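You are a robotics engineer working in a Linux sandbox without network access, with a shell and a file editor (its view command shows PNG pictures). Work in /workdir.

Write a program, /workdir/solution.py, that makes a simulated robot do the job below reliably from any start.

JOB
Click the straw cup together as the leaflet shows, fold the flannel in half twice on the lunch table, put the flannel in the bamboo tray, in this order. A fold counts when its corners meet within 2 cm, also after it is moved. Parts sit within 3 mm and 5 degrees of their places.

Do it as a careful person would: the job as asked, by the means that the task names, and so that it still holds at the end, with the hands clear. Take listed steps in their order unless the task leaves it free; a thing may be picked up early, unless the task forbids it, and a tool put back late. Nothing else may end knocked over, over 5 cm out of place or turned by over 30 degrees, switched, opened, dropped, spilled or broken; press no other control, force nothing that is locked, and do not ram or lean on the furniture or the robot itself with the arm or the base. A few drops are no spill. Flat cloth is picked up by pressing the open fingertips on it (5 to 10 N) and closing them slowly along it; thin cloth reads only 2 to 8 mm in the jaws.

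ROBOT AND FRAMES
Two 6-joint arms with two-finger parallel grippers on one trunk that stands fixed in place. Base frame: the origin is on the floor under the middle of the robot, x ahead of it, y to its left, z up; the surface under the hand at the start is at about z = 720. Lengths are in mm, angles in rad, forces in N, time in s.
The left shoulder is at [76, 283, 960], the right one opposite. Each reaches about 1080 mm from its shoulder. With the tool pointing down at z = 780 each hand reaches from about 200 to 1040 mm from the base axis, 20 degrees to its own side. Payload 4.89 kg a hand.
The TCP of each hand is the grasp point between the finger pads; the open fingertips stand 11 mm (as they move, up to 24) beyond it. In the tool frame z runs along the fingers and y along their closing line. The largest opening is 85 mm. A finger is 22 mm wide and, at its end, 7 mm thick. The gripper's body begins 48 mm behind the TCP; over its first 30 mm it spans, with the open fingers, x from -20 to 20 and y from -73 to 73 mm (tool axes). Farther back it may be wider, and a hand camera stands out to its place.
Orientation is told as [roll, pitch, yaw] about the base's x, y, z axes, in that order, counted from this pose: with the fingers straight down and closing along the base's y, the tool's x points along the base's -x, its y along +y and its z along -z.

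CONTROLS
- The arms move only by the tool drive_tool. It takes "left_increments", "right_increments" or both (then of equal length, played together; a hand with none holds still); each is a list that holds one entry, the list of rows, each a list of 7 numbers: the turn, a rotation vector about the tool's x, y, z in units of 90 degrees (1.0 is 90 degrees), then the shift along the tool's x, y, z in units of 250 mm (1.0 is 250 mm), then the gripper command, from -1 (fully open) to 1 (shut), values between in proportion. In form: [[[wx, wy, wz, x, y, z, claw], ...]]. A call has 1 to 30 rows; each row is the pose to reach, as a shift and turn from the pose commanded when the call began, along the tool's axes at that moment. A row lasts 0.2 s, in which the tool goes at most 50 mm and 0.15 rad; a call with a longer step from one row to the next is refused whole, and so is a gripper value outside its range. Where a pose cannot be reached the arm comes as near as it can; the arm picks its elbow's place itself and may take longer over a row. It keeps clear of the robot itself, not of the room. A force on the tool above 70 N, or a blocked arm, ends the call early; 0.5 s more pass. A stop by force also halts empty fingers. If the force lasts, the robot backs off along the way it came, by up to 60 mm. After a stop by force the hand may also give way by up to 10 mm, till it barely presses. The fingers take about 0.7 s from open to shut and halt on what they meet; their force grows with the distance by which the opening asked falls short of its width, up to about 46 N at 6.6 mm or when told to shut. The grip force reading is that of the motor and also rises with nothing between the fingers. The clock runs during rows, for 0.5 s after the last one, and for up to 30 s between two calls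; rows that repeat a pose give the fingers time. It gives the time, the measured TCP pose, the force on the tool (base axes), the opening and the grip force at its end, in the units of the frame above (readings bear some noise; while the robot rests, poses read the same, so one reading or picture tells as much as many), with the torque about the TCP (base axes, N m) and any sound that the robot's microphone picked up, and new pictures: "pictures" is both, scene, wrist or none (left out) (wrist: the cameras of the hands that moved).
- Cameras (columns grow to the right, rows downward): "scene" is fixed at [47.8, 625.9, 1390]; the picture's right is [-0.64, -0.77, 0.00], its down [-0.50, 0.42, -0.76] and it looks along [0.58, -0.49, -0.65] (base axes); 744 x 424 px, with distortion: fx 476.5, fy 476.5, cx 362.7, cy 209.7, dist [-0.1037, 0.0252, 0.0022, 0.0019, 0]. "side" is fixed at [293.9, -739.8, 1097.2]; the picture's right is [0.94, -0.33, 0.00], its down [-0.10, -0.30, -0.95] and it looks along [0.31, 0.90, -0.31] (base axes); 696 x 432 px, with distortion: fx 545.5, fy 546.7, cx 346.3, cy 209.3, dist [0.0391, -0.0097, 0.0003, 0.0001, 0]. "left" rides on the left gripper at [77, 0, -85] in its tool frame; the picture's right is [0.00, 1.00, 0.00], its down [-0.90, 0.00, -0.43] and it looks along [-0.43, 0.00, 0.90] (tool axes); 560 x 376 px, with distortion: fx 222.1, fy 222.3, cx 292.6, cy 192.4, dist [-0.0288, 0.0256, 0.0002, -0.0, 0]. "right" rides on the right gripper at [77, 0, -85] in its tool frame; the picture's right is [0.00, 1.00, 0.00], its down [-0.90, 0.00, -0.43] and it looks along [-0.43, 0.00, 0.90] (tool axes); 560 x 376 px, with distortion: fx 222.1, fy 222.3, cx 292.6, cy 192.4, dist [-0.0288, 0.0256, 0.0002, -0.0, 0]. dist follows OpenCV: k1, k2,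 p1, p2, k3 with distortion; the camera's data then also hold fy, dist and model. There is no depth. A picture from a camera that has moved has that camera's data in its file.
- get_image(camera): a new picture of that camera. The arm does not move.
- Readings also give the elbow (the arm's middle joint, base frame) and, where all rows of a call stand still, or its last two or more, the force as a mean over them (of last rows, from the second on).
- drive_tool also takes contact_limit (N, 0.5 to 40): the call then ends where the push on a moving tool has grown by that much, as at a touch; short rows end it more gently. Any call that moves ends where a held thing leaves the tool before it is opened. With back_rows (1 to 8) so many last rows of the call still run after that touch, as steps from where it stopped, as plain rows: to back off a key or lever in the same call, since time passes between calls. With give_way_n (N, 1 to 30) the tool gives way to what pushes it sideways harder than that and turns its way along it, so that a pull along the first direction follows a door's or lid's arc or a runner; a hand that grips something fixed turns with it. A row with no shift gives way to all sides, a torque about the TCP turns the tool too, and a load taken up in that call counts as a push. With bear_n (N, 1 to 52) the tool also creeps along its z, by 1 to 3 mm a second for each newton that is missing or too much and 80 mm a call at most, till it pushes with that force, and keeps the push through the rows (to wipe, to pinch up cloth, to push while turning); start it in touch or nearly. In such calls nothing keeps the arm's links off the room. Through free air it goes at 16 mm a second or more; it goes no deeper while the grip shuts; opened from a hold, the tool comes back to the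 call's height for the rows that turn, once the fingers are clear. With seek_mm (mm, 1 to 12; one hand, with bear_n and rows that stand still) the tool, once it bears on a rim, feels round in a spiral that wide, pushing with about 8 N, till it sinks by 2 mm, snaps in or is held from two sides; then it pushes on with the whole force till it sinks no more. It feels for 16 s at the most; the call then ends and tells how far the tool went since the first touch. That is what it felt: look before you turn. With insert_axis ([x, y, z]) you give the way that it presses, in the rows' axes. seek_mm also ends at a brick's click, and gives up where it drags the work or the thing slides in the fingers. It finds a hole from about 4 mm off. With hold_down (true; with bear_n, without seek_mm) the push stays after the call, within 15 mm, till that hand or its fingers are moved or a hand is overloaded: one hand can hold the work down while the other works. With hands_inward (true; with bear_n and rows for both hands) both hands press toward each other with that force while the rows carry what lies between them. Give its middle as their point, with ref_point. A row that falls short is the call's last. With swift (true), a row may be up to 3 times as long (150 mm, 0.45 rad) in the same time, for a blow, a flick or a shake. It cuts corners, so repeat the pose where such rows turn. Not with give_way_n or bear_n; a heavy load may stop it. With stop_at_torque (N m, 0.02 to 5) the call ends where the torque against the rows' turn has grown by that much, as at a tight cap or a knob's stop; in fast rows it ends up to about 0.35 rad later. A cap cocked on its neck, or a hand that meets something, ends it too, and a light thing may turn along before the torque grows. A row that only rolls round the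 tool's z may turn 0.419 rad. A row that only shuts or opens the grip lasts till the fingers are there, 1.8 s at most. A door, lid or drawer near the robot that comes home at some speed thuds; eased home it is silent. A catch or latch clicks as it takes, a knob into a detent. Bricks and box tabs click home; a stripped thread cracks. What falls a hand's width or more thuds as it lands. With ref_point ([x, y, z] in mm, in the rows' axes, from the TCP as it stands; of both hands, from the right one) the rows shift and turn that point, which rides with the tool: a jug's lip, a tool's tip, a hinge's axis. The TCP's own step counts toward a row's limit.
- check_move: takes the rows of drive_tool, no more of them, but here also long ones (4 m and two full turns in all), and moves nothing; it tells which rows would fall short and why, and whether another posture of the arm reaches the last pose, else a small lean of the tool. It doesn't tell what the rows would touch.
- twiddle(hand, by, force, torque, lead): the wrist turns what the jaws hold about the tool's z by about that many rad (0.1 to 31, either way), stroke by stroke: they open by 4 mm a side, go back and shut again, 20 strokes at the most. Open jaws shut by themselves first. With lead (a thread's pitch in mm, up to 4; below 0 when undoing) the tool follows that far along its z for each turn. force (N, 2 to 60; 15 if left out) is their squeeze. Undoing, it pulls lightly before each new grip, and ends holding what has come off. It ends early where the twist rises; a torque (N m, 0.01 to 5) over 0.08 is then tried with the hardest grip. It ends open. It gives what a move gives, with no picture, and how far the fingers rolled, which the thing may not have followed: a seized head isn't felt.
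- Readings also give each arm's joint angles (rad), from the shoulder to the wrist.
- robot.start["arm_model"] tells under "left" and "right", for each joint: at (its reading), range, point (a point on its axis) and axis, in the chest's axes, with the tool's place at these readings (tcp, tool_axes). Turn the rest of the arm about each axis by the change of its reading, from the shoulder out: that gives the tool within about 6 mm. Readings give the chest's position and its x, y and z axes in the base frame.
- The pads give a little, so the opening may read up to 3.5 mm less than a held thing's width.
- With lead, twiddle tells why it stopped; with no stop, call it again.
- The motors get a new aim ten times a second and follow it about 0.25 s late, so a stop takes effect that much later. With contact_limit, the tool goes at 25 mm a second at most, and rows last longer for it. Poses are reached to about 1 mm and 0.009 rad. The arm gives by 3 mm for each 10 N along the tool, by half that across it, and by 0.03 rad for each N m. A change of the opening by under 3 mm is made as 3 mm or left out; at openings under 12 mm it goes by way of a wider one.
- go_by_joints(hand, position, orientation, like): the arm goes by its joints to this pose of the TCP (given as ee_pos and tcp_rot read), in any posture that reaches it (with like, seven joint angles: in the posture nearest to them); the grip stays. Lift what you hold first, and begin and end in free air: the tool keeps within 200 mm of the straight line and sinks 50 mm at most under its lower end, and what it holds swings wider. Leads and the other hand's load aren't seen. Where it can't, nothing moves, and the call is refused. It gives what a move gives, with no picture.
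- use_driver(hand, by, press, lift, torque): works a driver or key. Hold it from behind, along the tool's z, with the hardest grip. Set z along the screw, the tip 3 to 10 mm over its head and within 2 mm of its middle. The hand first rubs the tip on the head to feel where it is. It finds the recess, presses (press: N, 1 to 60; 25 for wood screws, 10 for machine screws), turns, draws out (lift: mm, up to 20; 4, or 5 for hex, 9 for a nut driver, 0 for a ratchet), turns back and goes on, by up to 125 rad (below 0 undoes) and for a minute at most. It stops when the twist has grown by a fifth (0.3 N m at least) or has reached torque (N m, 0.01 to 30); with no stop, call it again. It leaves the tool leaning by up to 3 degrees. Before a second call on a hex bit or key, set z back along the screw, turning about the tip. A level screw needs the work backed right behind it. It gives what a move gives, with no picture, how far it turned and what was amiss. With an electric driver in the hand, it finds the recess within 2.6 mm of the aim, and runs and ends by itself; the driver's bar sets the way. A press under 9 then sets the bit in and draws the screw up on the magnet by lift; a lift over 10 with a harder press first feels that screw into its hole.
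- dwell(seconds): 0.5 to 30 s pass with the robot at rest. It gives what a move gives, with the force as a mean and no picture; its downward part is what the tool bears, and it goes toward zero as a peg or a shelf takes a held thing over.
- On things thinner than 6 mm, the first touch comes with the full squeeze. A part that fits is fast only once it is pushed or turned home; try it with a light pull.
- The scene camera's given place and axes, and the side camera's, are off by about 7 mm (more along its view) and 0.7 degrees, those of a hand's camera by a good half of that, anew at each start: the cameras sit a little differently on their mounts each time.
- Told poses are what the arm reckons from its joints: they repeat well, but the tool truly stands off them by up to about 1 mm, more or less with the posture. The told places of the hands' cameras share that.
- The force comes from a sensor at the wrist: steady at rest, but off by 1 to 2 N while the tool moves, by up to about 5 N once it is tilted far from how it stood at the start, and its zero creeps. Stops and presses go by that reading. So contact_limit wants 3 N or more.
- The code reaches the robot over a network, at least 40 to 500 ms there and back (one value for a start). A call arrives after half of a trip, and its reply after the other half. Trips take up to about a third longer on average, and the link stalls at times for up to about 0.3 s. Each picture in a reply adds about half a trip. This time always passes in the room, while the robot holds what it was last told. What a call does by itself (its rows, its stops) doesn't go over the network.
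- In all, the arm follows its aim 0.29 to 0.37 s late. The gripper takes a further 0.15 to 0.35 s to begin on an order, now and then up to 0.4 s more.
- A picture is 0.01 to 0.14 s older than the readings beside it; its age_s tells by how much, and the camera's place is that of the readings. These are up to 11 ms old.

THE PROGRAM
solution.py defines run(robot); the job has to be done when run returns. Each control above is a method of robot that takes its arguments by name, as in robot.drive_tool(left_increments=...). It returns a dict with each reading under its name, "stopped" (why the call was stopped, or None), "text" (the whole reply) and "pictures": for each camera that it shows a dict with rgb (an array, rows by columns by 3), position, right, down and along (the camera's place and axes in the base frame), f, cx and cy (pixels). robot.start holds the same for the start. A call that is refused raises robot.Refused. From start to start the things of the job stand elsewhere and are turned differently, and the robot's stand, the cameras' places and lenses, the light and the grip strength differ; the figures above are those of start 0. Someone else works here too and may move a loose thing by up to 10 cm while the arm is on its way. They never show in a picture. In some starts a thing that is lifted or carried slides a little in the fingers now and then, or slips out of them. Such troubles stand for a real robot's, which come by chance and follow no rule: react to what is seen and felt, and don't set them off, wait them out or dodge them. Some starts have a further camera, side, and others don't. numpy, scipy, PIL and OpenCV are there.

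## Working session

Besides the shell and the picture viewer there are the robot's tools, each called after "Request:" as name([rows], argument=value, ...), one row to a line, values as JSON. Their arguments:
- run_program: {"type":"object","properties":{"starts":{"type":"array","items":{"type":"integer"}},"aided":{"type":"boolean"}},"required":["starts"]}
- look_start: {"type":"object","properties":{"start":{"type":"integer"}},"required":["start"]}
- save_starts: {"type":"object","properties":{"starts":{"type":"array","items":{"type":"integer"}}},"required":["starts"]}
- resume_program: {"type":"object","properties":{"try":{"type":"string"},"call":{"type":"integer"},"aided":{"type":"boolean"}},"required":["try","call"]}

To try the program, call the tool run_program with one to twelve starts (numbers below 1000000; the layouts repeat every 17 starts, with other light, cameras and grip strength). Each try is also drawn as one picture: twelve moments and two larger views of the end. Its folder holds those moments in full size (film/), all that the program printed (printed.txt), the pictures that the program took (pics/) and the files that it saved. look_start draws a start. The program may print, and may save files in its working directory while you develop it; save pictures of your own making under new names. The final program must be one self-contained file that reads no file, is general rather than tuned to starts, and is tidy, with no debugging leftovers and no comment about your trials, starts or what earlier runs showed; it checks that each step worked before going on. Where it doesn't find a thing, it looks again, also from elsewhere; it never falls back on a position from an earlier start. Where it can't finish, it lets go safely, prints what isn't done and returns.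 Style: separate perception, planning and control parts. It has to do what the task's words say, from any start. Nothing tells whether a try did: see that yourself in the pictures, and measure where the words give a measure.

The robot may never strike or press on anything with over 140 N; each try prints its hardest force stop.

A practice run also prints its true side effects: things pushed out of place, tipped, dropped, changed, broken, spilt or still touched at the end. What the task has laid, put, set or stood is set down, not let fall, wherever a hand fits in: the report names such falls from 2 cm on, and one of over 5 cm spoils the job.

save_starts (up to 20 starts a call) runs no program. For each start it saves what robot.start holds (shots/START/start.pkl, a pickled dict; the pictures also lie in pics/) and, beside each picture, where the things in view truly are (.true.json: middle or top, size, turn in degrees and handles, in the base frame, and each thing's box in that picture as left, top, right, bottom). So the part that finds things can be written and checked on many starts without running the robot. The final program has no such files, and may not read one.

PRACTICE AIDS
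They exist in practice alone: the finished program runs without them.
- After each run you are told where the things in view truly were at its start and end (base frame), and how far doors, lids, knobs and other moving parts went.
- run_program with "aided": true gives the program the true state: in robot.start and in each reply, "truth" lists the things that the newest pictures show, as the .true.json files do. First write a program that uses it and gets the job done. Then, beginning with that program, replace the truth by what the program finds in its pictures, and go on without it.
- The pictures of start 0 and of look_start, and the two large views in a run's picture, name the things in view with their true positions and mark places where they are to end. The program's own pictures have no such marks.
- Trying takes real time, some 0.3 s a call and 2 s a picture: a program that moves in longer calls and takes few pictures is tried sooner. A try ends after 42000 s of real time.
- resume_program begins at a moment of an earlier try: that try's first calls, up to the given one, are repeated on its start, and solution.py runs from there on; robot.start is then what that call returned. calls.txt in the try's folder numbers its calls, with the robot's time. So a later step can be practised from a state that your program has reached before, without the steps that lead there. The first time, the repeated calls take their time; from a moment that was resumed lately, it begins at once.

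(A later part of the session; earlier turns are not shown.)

Request:
run_program(starts=[0,2,3,4,5,6,7,8,9,10,11,13], aided=true)

```text
start 0: the program ran to its end; ended at 186 s after 51 calls; force stops 0; side effects: none; picture: runs/013_start0/film.png
truly, at the start (base frame, mm): two-handled cup holder middle [649.0, -45.0, 756.0], turned -11.0 degrees; white cup liner middle [646.0, -169.0, 773.0], turned -93.0 degrees; purple name band middle [639.0, -264.0, 735.0], turned -93.0 degrees; blue straw middle [644.0, -342.0, 790.0], turned -93.0 degrees; yellow cup lid middle [556.0, -168.0, 742.0], turned -93.0 degrees; pink mouthpiece middle [548.0, -252.0, 743.0], turned -93.0 degrees; green straw cover middle [549.0, -322.0, 762.0], turned -93.0 degrees; flannel middle [595.0, 195.0, 738.0], its own corners [[499.0, 207.0, 723.0], [582.0, 133.0, 723.0], [771.0, 226.0, 723.0], [561.0, 301.0, 725.0]], 38% lying open; lunch table top [750.0, 100.0, 720.0], turned 180.0 degrees; cloth tray top [519.0, 421.0, 725.0], turned -70.0 degrees; bamboo tray middle [519.0, 421.0, 729.0], turned -70.0 degrees; cup parts board middle [598.0, -245.0, 742.0], turned -93.0 degrees; straw cup leaflet middle [914.0, 163.0, 853.0], turned -75.0 degrees
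truly, at the end (base frame, mm): two-handled cup holder middle [444.0, -421.0, 756.0], turned -90.0 degrees; white cup liner middle [646.0, -169.0, 773.0], turned -93.0 degrees; purple name band middle [639.0, -264.0, 735.0], turned -93.0 degrees; blue straw middle [644.0, -342.0, 790.0], turned -93.0 degrees; yellow cup lid middle [556.0, -168.0, 742.0], turned -93.0 degrees; pink mouthpiece middle [548.0, -252.0, 743.0], turned -93.0 degrees; green straw cover middle [549.0, -322.0, 762.0], turned -93.0 degrees; flannel middle [505.0, 250.0, 742.0], its own corners [[447.0, 233.0, 723.0], [446.0, 235.0, 731.0], [436.0, 386.0, 728.0], [438.0, 223.0, 723.0]], 29% lying open; lunch table top [750.0, 100.0, 720.0], turned 180.0 degrees; cloth tray top [519.0, 372.0, 725.0], turned -69.0 degrees; bamboo tray middle [519.0, 372.0, 729.0], turned -69.0 degrees; cup parts board middle [598.0, -245.0, 742.0], turned -93.0 degrees

start 2: the program ran to its end; ended at 168 s after 51 calls; force stops 0; side effects: none; picture: runs/013_start2/film.png
truly, at the start (base frame, mm): two-handled cup holder middle [623.0, -55.0, 756.0], turned -2.0 degrees; white cup liner middle [590.0, -217.0, 773.0], turned -90.0 degrees; purple name band middle [587.0, -313.0, 735.0], turned -90.0 degrees; blue straw middle [595.0, -390.0, 790.0], turned -90.0 degrees; yellow cup lid middle [500.0, -220.0, 742.0], turned -90.0 degrees; pink mouthpiece middle [495.0, -305.0, 743.0], turned -90.0 degrees; green straw cover middle [500.0, -375.0, 762.0], turned -90.0 degrees; flannel middle [545.0, 143.0, 740.0], its own corners [[450.0, 157.0, 723.0], [532.0, 83.0, 723.0], [719.0, 177.0, 723.0], [507.0, 241.0, 757.0]], 35% lying open; lunch table top [700.0, 50.0, 720.0],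 turned -180.0 degrees; cloth tray top [563.0, 322.0, 725.0], turned -93.0 degrees; straw cup leaflet middle [868.0, 147.0, 853.0], turned -104.0 degrees; bamboo tray middle [563.0, 322.0, 729.0], turned -93.0 degrees; cup parts board middle [545.0, -295.0, 742.0], turned -90.0 degrees
truly, at the end (base frame, mm): two-handled cup holder middle [394.0, -470.0, 756.0], turned -90.0 degrees; white cup liner middle [590.0, -217.0, 773.0], turned -90.0 degrees; purple name band middle [587.0, -313.0, 735.0], turned -90.0 degrees; blue straw middle [595.0, -390.0, 790.0], turned -90.0 degrees; yellow cup lid middle [500.0, -220.0, 742.0], turned -90.0 degrees; pink mouthpiece middle [495.0, -305.0, 743.0], turned -90.0 degrees; green straw cover middle [500.0, -375.0, 762.0], turned -90.0 degrees; flannel middle [559.0, 324.0, 741.0], its own corners [[503.0, 392.0, 728.0], [505.0, 404.0, 739.0], [510.0, 395.0, 766.0], [509.0, 382.0, 728.0]], 25% lying open; lunch table top [700.0, 50.0, 720.0], turned -180.0 degrees; cloth tray top [565.0, 336.0, 725.0], turned -94.0 degrees; bamboo tray middle [565.0, 336.0, 729.0], turned -94.0 degrees; cup parts board middle [545.0, -295.0, 742.0], turned -90.0 degrees; straw cup leaflet middle [868.0, 147.0, 853.0], turned -104.0 degrees

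start 3: the program ran to its end; ended at 154 s after 51 calls; force stops 0; side effects: cloth tray was pushed out of place; picture: runs/013_start3/film.png
truly, at the start (base frame, mm): two-handled cup holder middle [764.0, -62.0, 756.0], turned -139.0 degrees; white cup liner middle [761.0, -222.0, 773.0], turned -95.0 degrees; purple name band middle [750.0, -317.0, 735.0], turned -95.0 degrees; blue straw middle [752.0, -395.0, 790.0], turned -95.0 degrees; yellow cup lid middle [671.0, -218.0, 742.0], turned -95.0 degrees; pink mouthpiece middle [659.0, -302.0, 743.0], turned -95.0 degrees; green straw cover middle [658.0, -372.0, 762.0], turned -95.0 degrees; flannel middle [695.0, 145.0, 738.0], its own corners [[599.0, 157.0, 723.0], [682.0, 83.0, 723.0], [871.0, 176.0, 723.0], [661.0, 251.0, 725.0]], 38% lying open; lunch table top [850.0, 50.0, 720.0], turned 180.0 degrees; cloth tray top [612.0, 354.0, 725.0], turned -65.0 degrees; cup parts board middle [710.0, -296.0, 742.0], turned -95.0 degrees; bamboo tray middle [612.0, 354.0, 729.0], turned -65.0 degrees
truly, at the end (base frame, mm): two-handled cup holder middle [545.0, -470.0, 756.0], turned -90.0 degrees; white cup liner middle [761.0, -222.0, 773.0], turned -95.0 degrees; purple name band middle [750.0, -317.0, 735.0], turned -95.0 degrees; blue straw middle [752.0, -395.0, 790.0], turned -95.0 degrees; yellow cup lid middle [671.0, -218.0, 742.0], turned -95.0 degrees; pink mouthpiece middle [659.0, -302.0, 743.0], turned -95.0 degrees; green straw cover middle [658.0, -372.0, 762.0], turned -95.0 degrees; flannel middle [606.0, 218.0, 737.0], its own corners [[544.0, 154.0, 733.0], [521.0, 333.0, 728.0], [532.0, 341.0, 734.0], [560.0, 153.0, 734.0]], 39% lying open; lunch table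 top [850.0, 50.0, 720.0], turned 180.0 degrees; cloth tray top [611.0, 302.0, 725.0], turned -66.0 degrees; bamboo tray middle [611.0, 302.0, 729.0], turned -66.0 degrees; cup parts board middle [710.0, -296.0, 742.0], turned -95.0 degrees

start 4: the program ran to its end; ended at 163 s after 51 calls; force stops 0; side effects: none; picture: runs/013_start4/film.png
truly, at the start (base frame, mm): two-handled cup holder middle [733.0, -114.0, 756.0], turned 162.0 degrees; white cup liner middle [740.0, -267.0, 773.0], turned -90.0 degrees; purple name band middle [737.0, -363.0, 735.0], turned -90.0 degrees; blue straw middle [745.0, -440.0, 790.0], turned -90.0 degrees; yellow cup lid middle [650.0, -270.0, 742.0], turned -90.0 degrees; pink mouthpiece middle [586.0, -273.0, 728.0], turned -20.0 degrees; green straw cover middle [650.0, -425.0, 762.0], turned -90.0 degrees; flannel middle [695.0, 95.0, 738.0], its own corners [[599.0, 107.0, 723.0], [682.0, 33.0, 723.0], [871.0, 127.0, 723.0], [661.0, 202.0, 725.0]], 38% lying open; lunch table top [850.0, 0.0, 720.0], turned -180.0 degrees; cloth tray top [611.0, 342.0, 725.0], turned -60.0 degrees; cup parts board middle [695.0, -345.0, 742.0], turned -90.0 degrees; bamboo tray middle [611.0, 342.0, 729.0], turned -60.0 degrees
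truly, at the end (base frame, mm): two-handled cup holder middle [545.0, -520.0, 756.0], turned 90.0 degrees; white cup liner middle [740.0, -273.0, 773.0], turned -89.0 degrees; purple name band middle [737.0, -363.0, 735.0], turned -90.0 degrees; blue straw middle [745.0, -440.0, 790.0], turned -90.0 degrees; yellow cup lid middle [650.0, -270.0, 742.0], turned -90.0 degrees; pink mouthpiece middle [586.0, -273.0, 728.0], turned -20.0 degrees; green straw cover middle [650.0, -425.0, 762.0], turned -90.0 degrees; flannel middle [617.0, -95.0, 728.0], its own corners [[523.0, 27.0, 725.0], [559.0, -223.0, 729.0], [573.0, -237.0, 723.0], [525.0, 13.0, 723.0]], 47% lying open; lunch table top [850.0, 0.0, 720.0], turned -180.0 degrees; cloth tray top [611.0, 343.0, 725.0], turned -60.0 degrees; cup parts board middle [695.0, -345.0, 742.0], turned -90.0 degrees; bamboo tray middle [611.0, 343.0, 729.0], turned -60.0 degrees; straw cup leaflet middle [1030.0, 22.0, 853.0], turned -110.0 degrees

start 5: the program ran to its end; ended at 144 s after 51 calls; force stops 0; side effects: none; picture: runs/013_start5/film.png
truly, at the start (base frame, mm): two-handled cup holder middle [703.0, -32.0, 756.0], turned 85.0 degrees; white cup liner middle [746.0, -168.0, 773.0], turned -94.0 degrees; purple name band middle [736.0, -263.0, 735.0], turned -94.0 degrees; blue straw middle [739.0, -341.0, 790.0], turned -94.0 degrees; yellow cup lid middle [656.0, -165.0, 742.0], turned -94.0 degrees; pink mouthpiece middle [645.0, -249.0, 743.0], turned -94.0 degrees; green straw cover middle [645.0, -319.0, 762.0], turned -94.0 degrees; flannel middle [696.0, 194.0, 739.0], its own corners [[600.0, 207.0, 723.0], [682.0, 133.0, 723.0], [871.0, 224.0, 723.0], [663.0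, 288.0, 757.0]], 36% lying open; lunch table top [850.0, 100.0, 720.0], turned 180.0 degrees; cloth tray top [705.0, 381.0, 725.0], turned -86.0 degrees; bamboo tray middle [705.0, 381.0, 729.0], turned -86.0 degrees; cup parts board middle [696.0, -243.0, 742.0], turned -94.0 degrees
truly, at the end (base frame, mm): two-handled cup holder middle [545.0, -421.0, 756.0], turned 90.0 degrees; white cup liner middle [746.0, -168.0, 773.0], turned -94.0 degrees; purple name band middle [736.0, -263.0, 735.0], turned -94.0 degrees; blue straw middle [739.0, -341.0, 790.0], turned -94.0 degrees; yellow cup lid middle [656.0, -165.0, 742.0], turned -94.0 degrees; pink mouthpiece middle [645.0, -249.0, 743.0], turned -94.0 degrees; green straw cover middle [645.0, -319.0, 762.0], turned -94.0 degrees; flannel middle [702.0, 373.0, 740.0], its own corners [[631.0, 447.0, 728.0], [633.0, 449.0, 733.0], [634.0, 430.0, 746.0], [643.0, 428.0, 728.0]], 27% lying open; lunch table top [850.0, 100.0, 720.0], turned 180.0 degrees; cloth tray top [705.0, 382.0, 725.0], turned -86.0 degrees; bamboo tray middle [705.0, 382.0, 729.0], turned -86.0 degrees; cup parts board middle [696.0, -243.0, 742.0], turned -94.0 degrees; straw cup leaflet middle [1005.0, 68.0, 853.0], turned -102.0 degrees

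start 6: the program ran to its end; ended at 172 s after 51 calls; force stops 0; side effects: none; picture: runs/013_start6/film.png
truly, at the start (base frame, mm): two-handled cup holder middle [713.0, -18.0, 756.0], turned 83.0 degrees; white cup liner middle [745.0, -167.0, 773.0], turned -84.0 degrees; purple name band middle [751.0, -263.0, 735.0], turned -84.0 degrees; blue straw middle [767.0, -339.0, 790.0], turned -84.0 degrees; yellow cup lid middle [656.0, -179.0, 742.0], turned -84.0 degrees; pink mouthpiece middle [577.0, -191.0, 728.0], turned -60.0 degrees; green straw cover middle [671.0, -333.0, 762.0], turned -84.0 degrees; flannel middle [695.0, 195.0, 738.0], its own corners [[599.0, 207.0, 723.0], [682.0, 133.0, 723.0], [871.0, 226.0, 723.0], [665.0, 300.0, 724.0]], 37% lying open; lunch table top [850.0, 100.0, 720.0], turned -180.0 degrees; cloth tray top [651.0, 407.0, 725.0], turned -83.0 degrees; bamboo tray middle [651.0, 407.0, 729.0], turned -83.0 degrees; cup parts board middle [708.0, -249.0, 742.0], turned -84.0 degrees
truly, at the end (base frame, mm): two-handled cup holder middle [544.0, -420.0, 756.0], turned 90.0 degrees; white cup liner middle [737.0, -189.0, 773.0], turned -69.0 degrees; purple name band middle [751.0, -263.0, 735.0], turned -84.0 degrees; blue straw middle [767.0, -339.0, 790.0], turned -84.0 degrees; yellow cup lid middle [656.0, -179.0, 742.0], turned -84.0 degrees; pink mouthpiece middle [577.0, -191.0, 728.0], turned -60.0 degrees; green straw cover middle [671.0, -333.0, 762.0], turned -84.0 degrees; flannel middle [643.0, 404.0, 737.0], its own corners [[581.0, 482.0, 728.0], [577.0, 485.0, 733.0], [582.0, 472.0, 747.0], [596.0, 456.0, 728.0]], 27% lying open; lunch table top [850.0, 100.0, 720.0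], turned -180.0 degrees; cloth tray top [651.0, 407.0, 725.0], turned -83.0 degrees; bamboo tray middle [651.0, 407.0, 729.0], turned -83.0 degrees; cup parts board middle [708.0, -249.0, 742.0], turned -84.0 degrees

start 7: the program ran to its end; ended at 74 s after 24 calls; force stops 0; side effects: none; picture: runs/013_start7/film.png
truly, at the start (base frame, mm): two-handled cup holder middle [690.0, -163.0, 756.0], turned 174.0 degrees; white cup liner middle [690.0, -317.0, 773.0], turned -90.0 degrees; purple name band middle [731.0, -418.0, 734.0], turned -90.0 degrees; blue straw middle [695.0, -490.0, 790.0], turned -90.0 degrees; yellow cup lid middle [600.0, -320.0, 742.0], turned -90.0 degrees; pink mouthpiece middle [755.0, -325.0, 728.0], turned -67.0 degrees; green straw cover middle [600.0, -475.0, 762.0], turned -90.0 degrees; flannel middle [646.0, 38.0, 741.0], its own corners [[523.0, 43.0, 729.0], [632.0, -13.0, 723.0], [795.0, 11.0, 724.0], [627.0, 156.0, 728.0]], 34% lying open; lunch table top [800.0, -50.0, 720.0], turned 180.0 degrees; cloth tray top [647.0, 211.0, 725.0], turned -79.0 degrees; bamboo tray middle [647.0, 211.0, 729.0], turned -79.0 degrees; cup parts board middle [645.0, -395.0, 742.0], turned -90.0 degrees
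truly, at the end (base frame, mm): two-handled cup holder middle [647.0, -190.0, 765.0], turned -155.0 degrees; white cup liner middle [690.0, -317.0, 773.0], turned -90.0 degrees; purple name band middle [731.0, -418.0, 734.0], turned -90.0 degrees; blue straw middle [695.0, -490.0, 790.0], turned -90.0 degrees; yellow cup lid middle [600.0, -320.0, 742.0], turned -90.0 degrees; pink mouthpiece middle [755.0, -325.0, 728.0], turned -67.0 degrees; green straw cover middle [600.0, -475.0, 762.0], turned -90.0 degrees; flannel middle [649.0, -96.0, 735.0], its own corners [[509.0, 34.0, 723.0], [573.0, -254.0, 723.0], [719.0, -204.0, 727.0], [801.0, 23.0, 728.0]], 77% lying open; lunch table top [800.0, -50.0, 720.0], turned 180.0 degrees; cloth tray top [647.0, 211.0, 725.0], turned -79.0 degrees; cup parts board middle [645.0, -395.0, 742.0], turned -90.0 degrees; bamboo tray middle [647.0, 211.0, 729.0], turned -79.0 degrees; straw cup leaflet middle [975.0, -120.0, 853.0], turned -103.0 degrees

start 8: the program ran to its end; ended at 160 s after 51 calls; force stops 0; side effects: none; picture: runs/013_start8/film.png
truly, at the start (base frame, mm): two-handled cup holder middle [749.0, 29.0, 756.0], turned -30.0 degrees; white cup liner middle [738.0, -119.0, 773.0], turned -91.0 degrees; purple name band middle [734.0, -215.0, 735.0], turned -91.0 degrees; blue straw middle [742.0, -292.0, 790.0], turned -91.0 degrees; yellow cup lid middle [648.0, -121.0, 742.0], turned -91.0 degrees; pink mouthpiece middle [642.0, -206.0, 743.0], turned -91.0 degrees; green straw cover middle [647.0, -276.0, 762.0], turned -91.0 degrees; flannel middle [696.0, 244.0, 739.0], its own corners [[599.0, 256.0, 723.0], [682.0, 183.0, 723.0], [871.0, 275.0, 723.0], [661.0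, 351.0, 725.0]], 38% lying open; lunch table top [850.0, 150.0, 720.0], turned 180.0 degrees; cloth tray top [711.0, 452.0, 725.0], turned -101.0 degrees; cup parts board middle [693.0, -196.0, 742.0], turned -91.0 degrees; bamboo tray middle [711.0, 452.0, 729.0], turned -101.0 degrees
truly, at the end (base frame, mm): two-handled cup holder middle [545.0, -370.0, 756.0], turned -90.0 degrees; white cup liner middle [737.0, -148.0, 773.0], turned -72.0 degrees; purple name band middle [734.0, -215.0, 735.0], turned -91.0 degrees; blue straw middle [741.0, -292.0, 790.0], turned -91.0 degrees; yellow cup lid middle [648.0, -121.0, 742.0], turned -91.0 degrees; pink mouthpiece middle [642.0, -206.0, 743.0], turned -91.0 degrees; green straw cover middle [647.0, -276.0, 762.0], turned -91.0 degrees; flannel middle [699.0, 448.0, 739.0], its own corners [[662.0, 545.0, 728.0], [662.0, 547.0, 733.0], [664.0, 533.0, 749.0], [660.0, 518.0, 728.0]], 27% lying open; lunch table top [850.0, 150.0, 720.0], turned 180.0 degrees; cloth tray top [711.0, 452.0, 725.0], turned -101.0 degrees; bamboo tray middle [711.0, 452.0, 729.0], turned -101.0 degrees; cup parts board middle [693.0, -196.0, 742.0], turned -91.0 degrees; straw cup leaflet middle [1020.0, 261.0, 853.0], turned -108.0 degrees

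start 9: the program ran to its end; ended at 160 s after 51 calls; force stops 0; side effects: cloth tray was pushed out of place; picture: runs/013_start9/film.png
truly, at the start (base frame, mm): two-handled cup holder middle [707.0, -201.0, 756.0], turned -3.0 degrees; white cup liner middle [687.0, -318.0, 773.0], turned -92.0 degrees; purple name band middle [681.0, -414.0, 735.0], turned -92.0 degrees; blue straw middle [686.0, -491.0, 790.0], turned -92.0 degrees; yellow cup lid middle [597.0, -318.0, 742.0], turned -92.0 degrees; pink mouthpiece middle [589.0, -402.0, 743.0], turned -92.0 degrees; green straw cover middle [592.0, -472.0, 762.0], turned -92.0 degrees; flannel middle [645.0, 45.0, 738.0], its own corners [[549.0, 57.0, 723.0], [632.0, -17.0, 723.0], [821.0, 77.0, 723.0], [611.0, 152.0, 725.0]], 38% lying open; lunch table top [800.0, -50.0, 720.0], turned -180.0 degrees; cloth tray top [546.0, 285.0, 725.0], turned -93.0 degrees; cup parts board middle [640.0, -394.0, 742.0], turned -92.0 degrees; bamboo tray middle [546.0, 285.0, 729.0], turned -93.0 degrees; straw cup leaflet middle [978.0, 37.0, 853.0], turned -90.0 degrees
truly, at the end (base frame, mm): two-handled cup holder middle [495.0, -571.0, 756.0], turned -90.0 degrees; white cup liner middle [687.0, -318.0, 773.0], turned -92.0 degrees; purple name band middle [681.0, -414.0, 735.0], turned -92.0 degrees; blue straw middle [686.0, -491.0, 790.0], turned -92.0 degrees; yellow cup lid middle [597.0, -318.0, 742.0], turned -92.0 degrees; pink mouthpiece middle [589.0, -402.0, 743.0], turned -92.0 degrees; green straw cover middle [592.0, -472.0, 762.0], turned -92.0 degrees; flannel middle [549.0, 146.0, 736.0], its own corners [[488.0, 102.0, 735.0], [489.0, 257.0, 728.0], [478.0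, 271.0, 745.0], [498.0, 112.0, 723.0]], 38% lying open; lunch table top [800.0, -50.0, 720.0], turned -180.0 degrees; cloth tray top [540.0, 220.0, 725.0], turned -91.0 degrees; bamboo tray middle [540.0, 220.0, 729.0], turned -91.0 degrees; cup parts board middle [640.0, -394.0, 742.0], turned -92.0 degrees

start 10: the program ran to its end; ended at 171 s after 51 calls; force stops 0; side effects: none; picture: runs/013_start10/film.png
truly, at the start (base frame, mm): two-handled cup holder middle [752.0, -77.0, 756.0], turned -5.0 degrees; white cup liner middle [800.0, -220.0, 769.0], turned 107.0 degrees; purple name band middle [737.0, -313.0, 735.0], turned -90.0 degrees; blue straw middle [745.0, -390.0, 790.0], turned -90.0 degrees; yellow cup lid middle [650.0, -220.0, 742.0], turned -90.0 degrees; pink mouthpiece middle [645.0, -305.0, 743.0], turned -90.0 degrees; green straw cover middle [650.0, -375.0, 762.0], turned -90.0 degrees; flannel middle [695.0, 145.0, 739.0], its own corners [[599.0, 156.0, 723.0], [682.0, 83.0, 723.0], [870.0, 173.0, 723.0], [658.0, 243.0, 744.0]], 37% lying open; lunch table top [850.0, 50.0, 720.0], turned 180.0 degrees; cloth tray top [637.0, 355.0, 725.0], turned -103.0 degrees; cup parts board middle [695.0, -295.0, 742.0], turned -90.0 degrees; bamboo tray middle [637.0, 355.0, 729.0], turned -103.0 degrees
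truly, at the end (base frame, mm): two-handled cup holder middle [545.0, -471.0, 756.0], turned -90.0 degrees; white cup liner middle [800.0, -220.0, 769.0], turned 107.0 degrees; purple name band middle [737.0, -313.0, 735.0], turned -90.0 degrees; blue straw middle [745.0, -390.0, 790.0], turned -90.0 degrees; yellow cup lid middle [650.0, -220.0, 742.0], turned -90.0 degrees; pink mouthpiece middle [645.0, -305.0, 743.0], turned -90.0 degrees; green straw cover middle [650.0, -375.0, 762.0], turned -90.0 degrees; flannel middle [624.0, 321.0, 743.0], its own corners [[575.0, 387.0, 728.0], [599.0, 428.0, 728.0], [502.0, 271.0, 740.0], [583.0, 346.0, 728.0]], 31% lying open; lunch table top [850.0, 50.0, 720.0], turned 180.0 degrees; cloth tray top [637.0, 355.0, 725.0], turned -103.0 degrees; bamboo tray middle [637.0, 355.0, 729.0], turned -103.0 degrees; cup parts board middle [695.0, -295.0, 742.0], turned -90.0 degrees; straw cup leaflet middle [1033.0, 112.0, 853.0], turned -80.0 degrees

start 11: the program ran to its end; ended at 156 s after 51 calls; force stops 0; side effects: none; picture: runs/013_start11/film.png
truly, at the start (base frame, mm): two-handled cup holder middle [714.0, -121.0, 756.0], turned 93.0 degrees; white cup liner middle [740.0, -267.0, 773.0], turned -90.0 degrees; purple name band middle [737.0, -363.0, 735.0], turned -90.0 degrees; blue straw middle [745.0, -440.0, 790.0], turned -90.0 degrees; yellow cup lid middle [650.0, -270.0, 742.0], turned -90.0 degrees; pink mouthpiece middle [645.0, -355.0, 743.0], turned -90.0 degrees; green straw cover middle [650.0, -425.0, 762.0], turned -90.0 degrees; flannel middle [695.0, 95.0, 738.0], its own corners [[599.0, 107.0, 723.0], [682.0, 33.0, 723.0], [871.0, 127.0, 723.0], [661.0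, 202.0, 725.0]], 38% lying open; lunch table top [850.0, 0.0, 720.0], turned -180.0 degrees; cloth tray top [718.0, 350.0, 725.0], turned -112.0 degrees; bamboo tray middle [718.0, 350.0, 729.0], turned -112.0 degrees; cup parts board middle [695.0, -345.0, 742.0], turned -90.0 degrees
truly, at the end (base frame, mm): two-handled cup holder middle [545.0, -520.0, 756.0], turned 90.0 degrees; white cup liner middle [721.0, -290.0, 773.0], turned -90.0 degrees; purple name band middle [737.0, -363.0, 735.0], turned -90.0 degrees; blue straw middle [745.0, -440.0, 790.0], turned -90.0 degrees; yellow cup lid middle [650.0, -270.0, 742.0], turned -90.0 degrees; pink mouthpiece middle [645.0, -355.0, 743.0], turned -90.0 degrees; green straw cover middle [650.0, -425.0, 762.0], turned -90.0 degrees; flannel middle [715.0, 347.0, 738.0], its own corners [[697.0, 442.0, 728.0], [694.0, 446.0, 733.0], [691.0, 432.0, 748.0], [701.0, 425.0, 728.0]], 27% lying open; lunch table top [850.0, 0.0, 720.0], turned -180.0 degrees; cloth tray top [718.0, 350.0, 725.0], turned -112.0 degrees; bamboo tray middle [718.0, 350.0, 729.0], turned -112.0 degrees; cup parts board middle [695.0, -345.0, 742.0], turned -90.0 degrees

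start 13: the program ran to its end; ended at 163 s after 51 calls; force stops 0; side effects: none; picture: runs/013_start13/film.png
truly, at the start (base frame, mm): two-handled cup holder middle [603.0, -72.0, 756.0], turned 84.0 degrees; white cup liner middle [640.0, -217.0, 773.0], turned -90.0 degrees; purple name band middle [637.0, -313.0, 735.0], turned -90.0 degrees; blue straw middle [645.0, -390.0, 790.0], turned -90.0 degrees; yellow cup lid middle [550.0, -220.0, 742.0], turned -90.0 degrees; pink mouthpiece middle [545.0, -305.0, 743.0], turned -90.0 degrees; green straw cover middle [550.0, -375.0, 762.0], turned -90.0 degrees; flannel middle [595.0, 145.0, 738.0], its own corners [[499.0, 157.0, 723.0], [582.0, 83.0, 723.0], [771.0, 176.0, 723.0], [561.0, 251.0, 725.0]], 38% lying open; lunch table top [750.0, 50.0, 720.0], turned 180.0 degrees; cloth tray top [535.0, 386.0, 725.0], turned -96.0 degrees; bamboo tray middle [535.0, 386.0, 729.0], turned -96.0 degrees; cup parts board middle [595.0, -295.0, 742.0], turned -90.0 degrees; straw cup leaflet middle [922.0, -15.0, 853.0], turned -89.0 degrees
truly, at the end (base frame, mm): two-handled cup holder middle [445.0, -470.0, 756.0], turned 90.0 degrees; white cup liner middle [640.0, -217.0, 773.0], turned -90.0 degrees; purple name band middle [637.0, -313.0, 735.0], turned -90.0 degrees; blue straw middle [645.0, -390.0, 790.0], turned -90.0 degrees; yellow cup lid middle [550.0, -220.0, 742.0], turned -90.0 degrees; pink mouthpiece middle [545.0, -305.0, 743.0], turned -90.0 degrees; green straw cover middle [550.0, -375.0, 762.0], turned -90.0 degrees; flannel middle [530.0, 380.0, 740.0], its own corners [[495.0, 476.0, 728.0], [493.0, 477.0, 734.0], [489.0, 462.0, 743.0], [512.0,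 448.0, 728.0]], 27% lying open; lunch table top [750.0, 50.0, 720.0], turned 180.0 degrees; cloth tray top [535.0, 386.0, 725.0], turned -96.0 degrees; bamboo tray middle [535.0, 386.0, 729.0], turned -96.0 degrees; cup parts board middle [595.0, -295.0, 742.0], turned -90.0 degrees
```

```bash
cd /workdir; for s in 0 2 3 4 5 6 7 8 9 10 11 13; do echo "-- $s $(grep -c 'out of reach' runs/013_start$s/log.txt)"; grep -hE 'SIDES|FOLD|TRY2|SCOOP|TRAY|TABLE|   at' runs/013_start$s/log.txt | sed 's/\.0//g' | cut -c1-130; done
```

```text
-- 0 0
SIDES [292. 295. 273. 286.] 740 573
FOLD1 30 36 [(0, 13), (14, 14)] 742 0.52 808
TRY2 [ 10. -45. -32.  10.] [  4.  -8. -10.   3.] 7.2 728.6
FOLD2 th 60 h 10 goff 45 d [1, 8, 13, 0] g [-8, 2, 0, 0] max 14 758 0.28 960
SCOOP 736.3 9.6 [791. 788. 751. 751.]
TABLE din 42 phi 30 goff 35 diag False d [9, 17, 21, 0] g [-13, -2, -7, 0] max 22 767 0.27 1096
SCOOP 754.5 3.6 [793. 734. 723. 723.]
TRAY  din 42 phi 30 goff 35 diag False d [153, 8, 6, 0] g [-57, -12, -12, 0] max 163 773 0.29 1190
   at [-109.   57.] [0. 0.]
-- 2 0
SIDES [289. 292. 283. 284.] 732 474
FOLD1 55 36 [(13, 7), (10, 9)] 751 0.49 683
TRY2 [  9. -15. -28.   9.] [  3. -11.  -9.   3.] 9.2 727.9
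FOLD2 th 60 h 10 goff 45 d [-6, 9, 7, 0] g [-1, 3, 13, 0] max 19 769 0.26 826
SCOOP 736 9.2 [788. 764. 753. 749.]
TABLE din 42 phi 30 goff 35 diag False d [-1, 13, 10, 0] g [3, 6, 9, 0] max 14 757 0.27 948
SCOOP 736.5 12.1 [795. 758. 748. 760.]
TRAY  din 55 phi 45 goff 35 diag False d [13, 22, 10, 0] g [-0, 6, 7, 0] max 22 766 0.25 1110
   at [-0.  5.] [ 1. 12.]
-- 3 0
SIDES [285. 290. 278. 283.] 735 440
FOLD1 30 36 [(14, 10), (11, 12)] 751 0.49 669
TRY2 [ 10. -45. -32.  10.] [  2.  -9. -10.   2.] 6.5 728.5
FOLD2 th 60 h 10 goff 45 d [-1, 11, 9, 0] g [1, 6, 14, 0] max 17 761 0.27 811
SCOOP 736.1 11.6 [787. 758. 750. 744.]
TABLE din 42 phi 50 goff 35 diag False d [10, 23, 20, 0] g [1, 4, 10, 0] max 23 751 0.27 918
SCOOP 754.7 5.3 [790. 747. 735. 733.]
TRAY  din 42 phi 50 goff 35 diag False d [183, 180, 7, 0] g [-51, -38, 14, 0] max 190 764 0.39 1012
   at [-75.  39.] [0. 0.]
-- 4 6
SIDES [292. 294. 285. 283.] 732 505
FOLD1 55 36 [(-1, 14), (12, 12)] 741 0.52 718
TRY2 [0. 0. 0. 0.] [0. 0. 0. 0.] 0 762.1
FOLD2 th 60 h 10 goff 45 d [-293, -278, 14, 0] g [-5, 7, -1, 0] max 307 742 0.53 775
SCOOP 743.2 0 [723. 730. 725. 723.]
TABLE din 42 phi 50 goff 35 diag False d [-296, -280, 14, 0] g [-22, -8, -1, 0] max 310 742 0.52 843
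SCOOP 742.7 0 [723. 729. 725. 723.]
TRAY  din 34 phi 50 goff 35 diag False d [-241, -221, 13, 0] g [83, 89, -5, 0] max 269 761 0.47 903
   at [-381.  213.] [0. 1.]
-- 5 0
SIDES [286. 291. 273. 282.] 740 428
FOLD1 30 36 [(17, 9), (11, 7)] 750 0.49 641
TRY2 [  7. -46. -29.   7.] [  2. -10.  -9.   3.] 6.8 728.6
FOLD2 th 60 h 10 goff 45 d [-4, 10, 9, 0] g [3, 8, 17, 0] max 19 764 0.27 766
SCOOP 736.3 12.1 [794. 767. 763. 752.]
TABLE din 55 phi 30 goff 35 diag False d [-2, 14, 12, 0] g [8, 11, 14, 0] max 18 754 0.26 878
SCOOP 736.6 12.7 [795. 760. 754. 752.]
TRAY  din 55 phi 30 goff 35 diag False d [3, 22, 20, 0] g [9, 9, 11, 0] max 23 765 0.27 1011
   at [-9.  4.] [0. 0.]
-- 6 4
SIDES [286. 290. 285. 285.] 732 520
FOLD1 55 36 [(12, 6), (10, 9)] 745 0.51 778
TRY2 [  9. -16. -29.   9.] [  3. -11.  -9.   3.] 9.4 728
FOLD2 th 60 h 10 goff 45 d [-5, 11, 7, 0] g [-3, 2, 12, 0] max 19 768 0.27 927
SCOOP 736.2 11.5 [795. 767. 755. 755.]
TABLE din 55 phi 30 goff 35 diag False d [6, 23, 21, 0] g [6, 13, 17, 0] max 27 757 0.28 1036
SCOOP 735.9 11.9 [803. 759. 752. 754.]
TRAY  din 65 phi 30 goff 0 diag True d [18, 31, 28, 0] g [12, 15, 12, 0] max 35 763 0.27 1172
   at [-2.  8.] [0. 0.]
-- 7 0
SIDES [292. 295. 154. 241.] 792 453
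-- 8 4
SIDES [292. 294. 277. 286.] 737 541
FOLD1 55 36 [(11, 11), (12, 10)] 745 0.51 727
TRY2 [  8. -14. -29.   7.] [  2. -14. -10.   2.] 8.4 728.1
FOLD2 th 60 h 10 goff 45 d [-4, 11, 11, 0] g [-2, 3, 10, 0] max 19 763 0.27 860
SCOOP 736.3 12.9 [793. 761. 751. 740.]
TABLE din 55 phi 45 goff 35 diag False d [3, 18, 18, 0] g [4, 8, 10, 0] max 21 754 0.28 962
SCOOP 736.2 12.9 [792. 760. 754. 761.]
TRAY  din 42 phi 30 goff 35 diag False d [15, 29, 27, 0] g [-1, 4, 3, 0] max 29 758 0.27 1088
   at [-6. 11.] [0. 0.]
-- 9 0
SIDES [288. 292. 284. 282.] 732 494
FOLD1 30 36 [(14, 7), (10, 9)] 751 0.49 716
TRY2 [  8. -16. -27.   9.] [  3. -21. -14.   3.] 8.7 728
FOLD2 th 60 h 10 goff 45 d [-5, 10, 8, 0] g [-2, 3, 14, 0] max 21 767 0.27 851
SCOOP 736 7.1 [776. 779. 761. 752.]
TABLE din 34 phi 50 goff 35 diag False d [0, 16, 12, 0] g [-4, 1, 9, 0] max 18 763 0.27 968
SCOOP 754 3.7 [782. 746. 727. 723.]
TRAY  din 34 phi 50 goff 35 diag False d [159, 145, -10, 0] g [23, 12, 10, 0] max 169 757 0.38 1055
   at [-74. -10.] [0. 0.]
-- 10 4
SIDES [286. 291. 277. 284.] 734 502
FOLD1 55 36 [(13, 10), (13, 9)] 745 0.51 727
TRY2 [  0. -31. -11.   0.] [ 0. -4.  3.  0.] 2.3 741
FOLD2 th 60 h 10 goff 45 d [-249, -38, 10, 0] g [33, 11, 13, 0] max 260 755 0.39 843
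SCOOP 743.5 2.9 [741. 767. 727. 723.]
TABLE din 34 phi 50 goff 35 diag False d [-202, 9, 10, 0] g [44, 0, 14, 0] max 216 757 0.36 928
SCOOP 746.2 10.7 [723. 737. 735. 733.]
TRAY  din 42 phi 50 goff 35 diag False d [-91, 83, 38, 0] g [62, 3, 17, 0] max 185 771 0.31 1071
   at [-36.   5.] [0. 0.]
-- 11 0
SIDES [288. 291. 284. 287.] 732 448
FOLD1 30 36 [(10, 8), (9, 7)] 751 0.49 663
TRY2 [  8. -16. -27.   7.] [  2. -18. -12.   2.] 8.4 728.9
FOLD2 th 60 h 10 goff 45 d [-8, 9, 8, 0] g [-3, 2, 9, 0] max 20 769 0.27 802
SCOOP 736.7 11.6 [799. 769. 758. 754.]
TABLE din 65 phi 30 goff 0 diag True d [-4, 11, 9, 0] g [7, 9, 10, 0] max 15 768 0.26 912
SCOOP 736.9 12.5 [798. 762. 755. 756.]
TRAY  din 65 phi 30 goff 0 diag True d [3, 17, 14, 0] g [12, 14, 10, 0] max 22 768 0.27 1059
   at [-4.  2.] [0. 0.]
-- 13 0
SIDES [289. 292. 282. 287.] 732 499
FOLD1 55 36 [(11, 9), (11, 10)] 745 0.51 719
TRY2 [  9. -14. -29.   8.] [  2. -13.  -9.   3.] 8.7 727.6
FOLD2 th 60 h 10 goff 45 d [-6, 9, 9, 0] g [-2, 2, 10, 0] max 19 763 0.27 850
SCOOP 736 12 [798. 768. 759. 754.]
TABLE din 65 phi 30 goff 0 diag True d [-4, 12, 8, 0] g [5, 8, 9, 0] max 16 762 0.26 957
SCOOP 735.6 9.6 [797. 772. 762. 757.]
TRAY  din 55 phi 30 goff 35 diag False d [12, 27, 26, 0] g [24, 22, 20, 0] max 35 762 0.27 1119
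   at [-6.  4.] [0. 0.]
```

```bash
cd /workdir; ls; ls tmp; ls runs | tail -30; wc -l tmp/*.py solution.py
```

```text
pics
runs
shots
solution.py
start0
tmp
a.png
an11.py
b.png
camlib.py
exp10.py
exp11.py
exp12.py
exp13.py
exp7.py
exp8.py
exp9.py
explib.py
geo.py
logtool.py
m.png
mont.py
pinchview.py
011_start4
011_start5
011_start6
011_start7
011_start8
011_start9
012_start0
012_start10
012_start11
012_start13
012_start2
012_start3
012_start4
012_start5
012_start6
012_start7
012_start8
012_start9
013_start0
013_start10
013_start11
013_start13
013_start2
013_start3
013_start4
013_start5
013_start6
013_start7
013_start8
013_start9
   16 tmp/an11.py
   18 tmp/camlib.py
   63 tmp/exp10.py
   59 tmp/exp11.py
   48 tmp/exp12.py
   73 tmp/exp13.py
   95 tmp/exp7.py
   51 tmp/exp8.py
   76 tmp/exp9.py
   92 tmp/explib.py
   28 tmp/geo.py
   13 tmp/logtool.py
   14 tmp/mont.py
    9 tmp/pinchview.py
  522 solution.py
 1177 total
```

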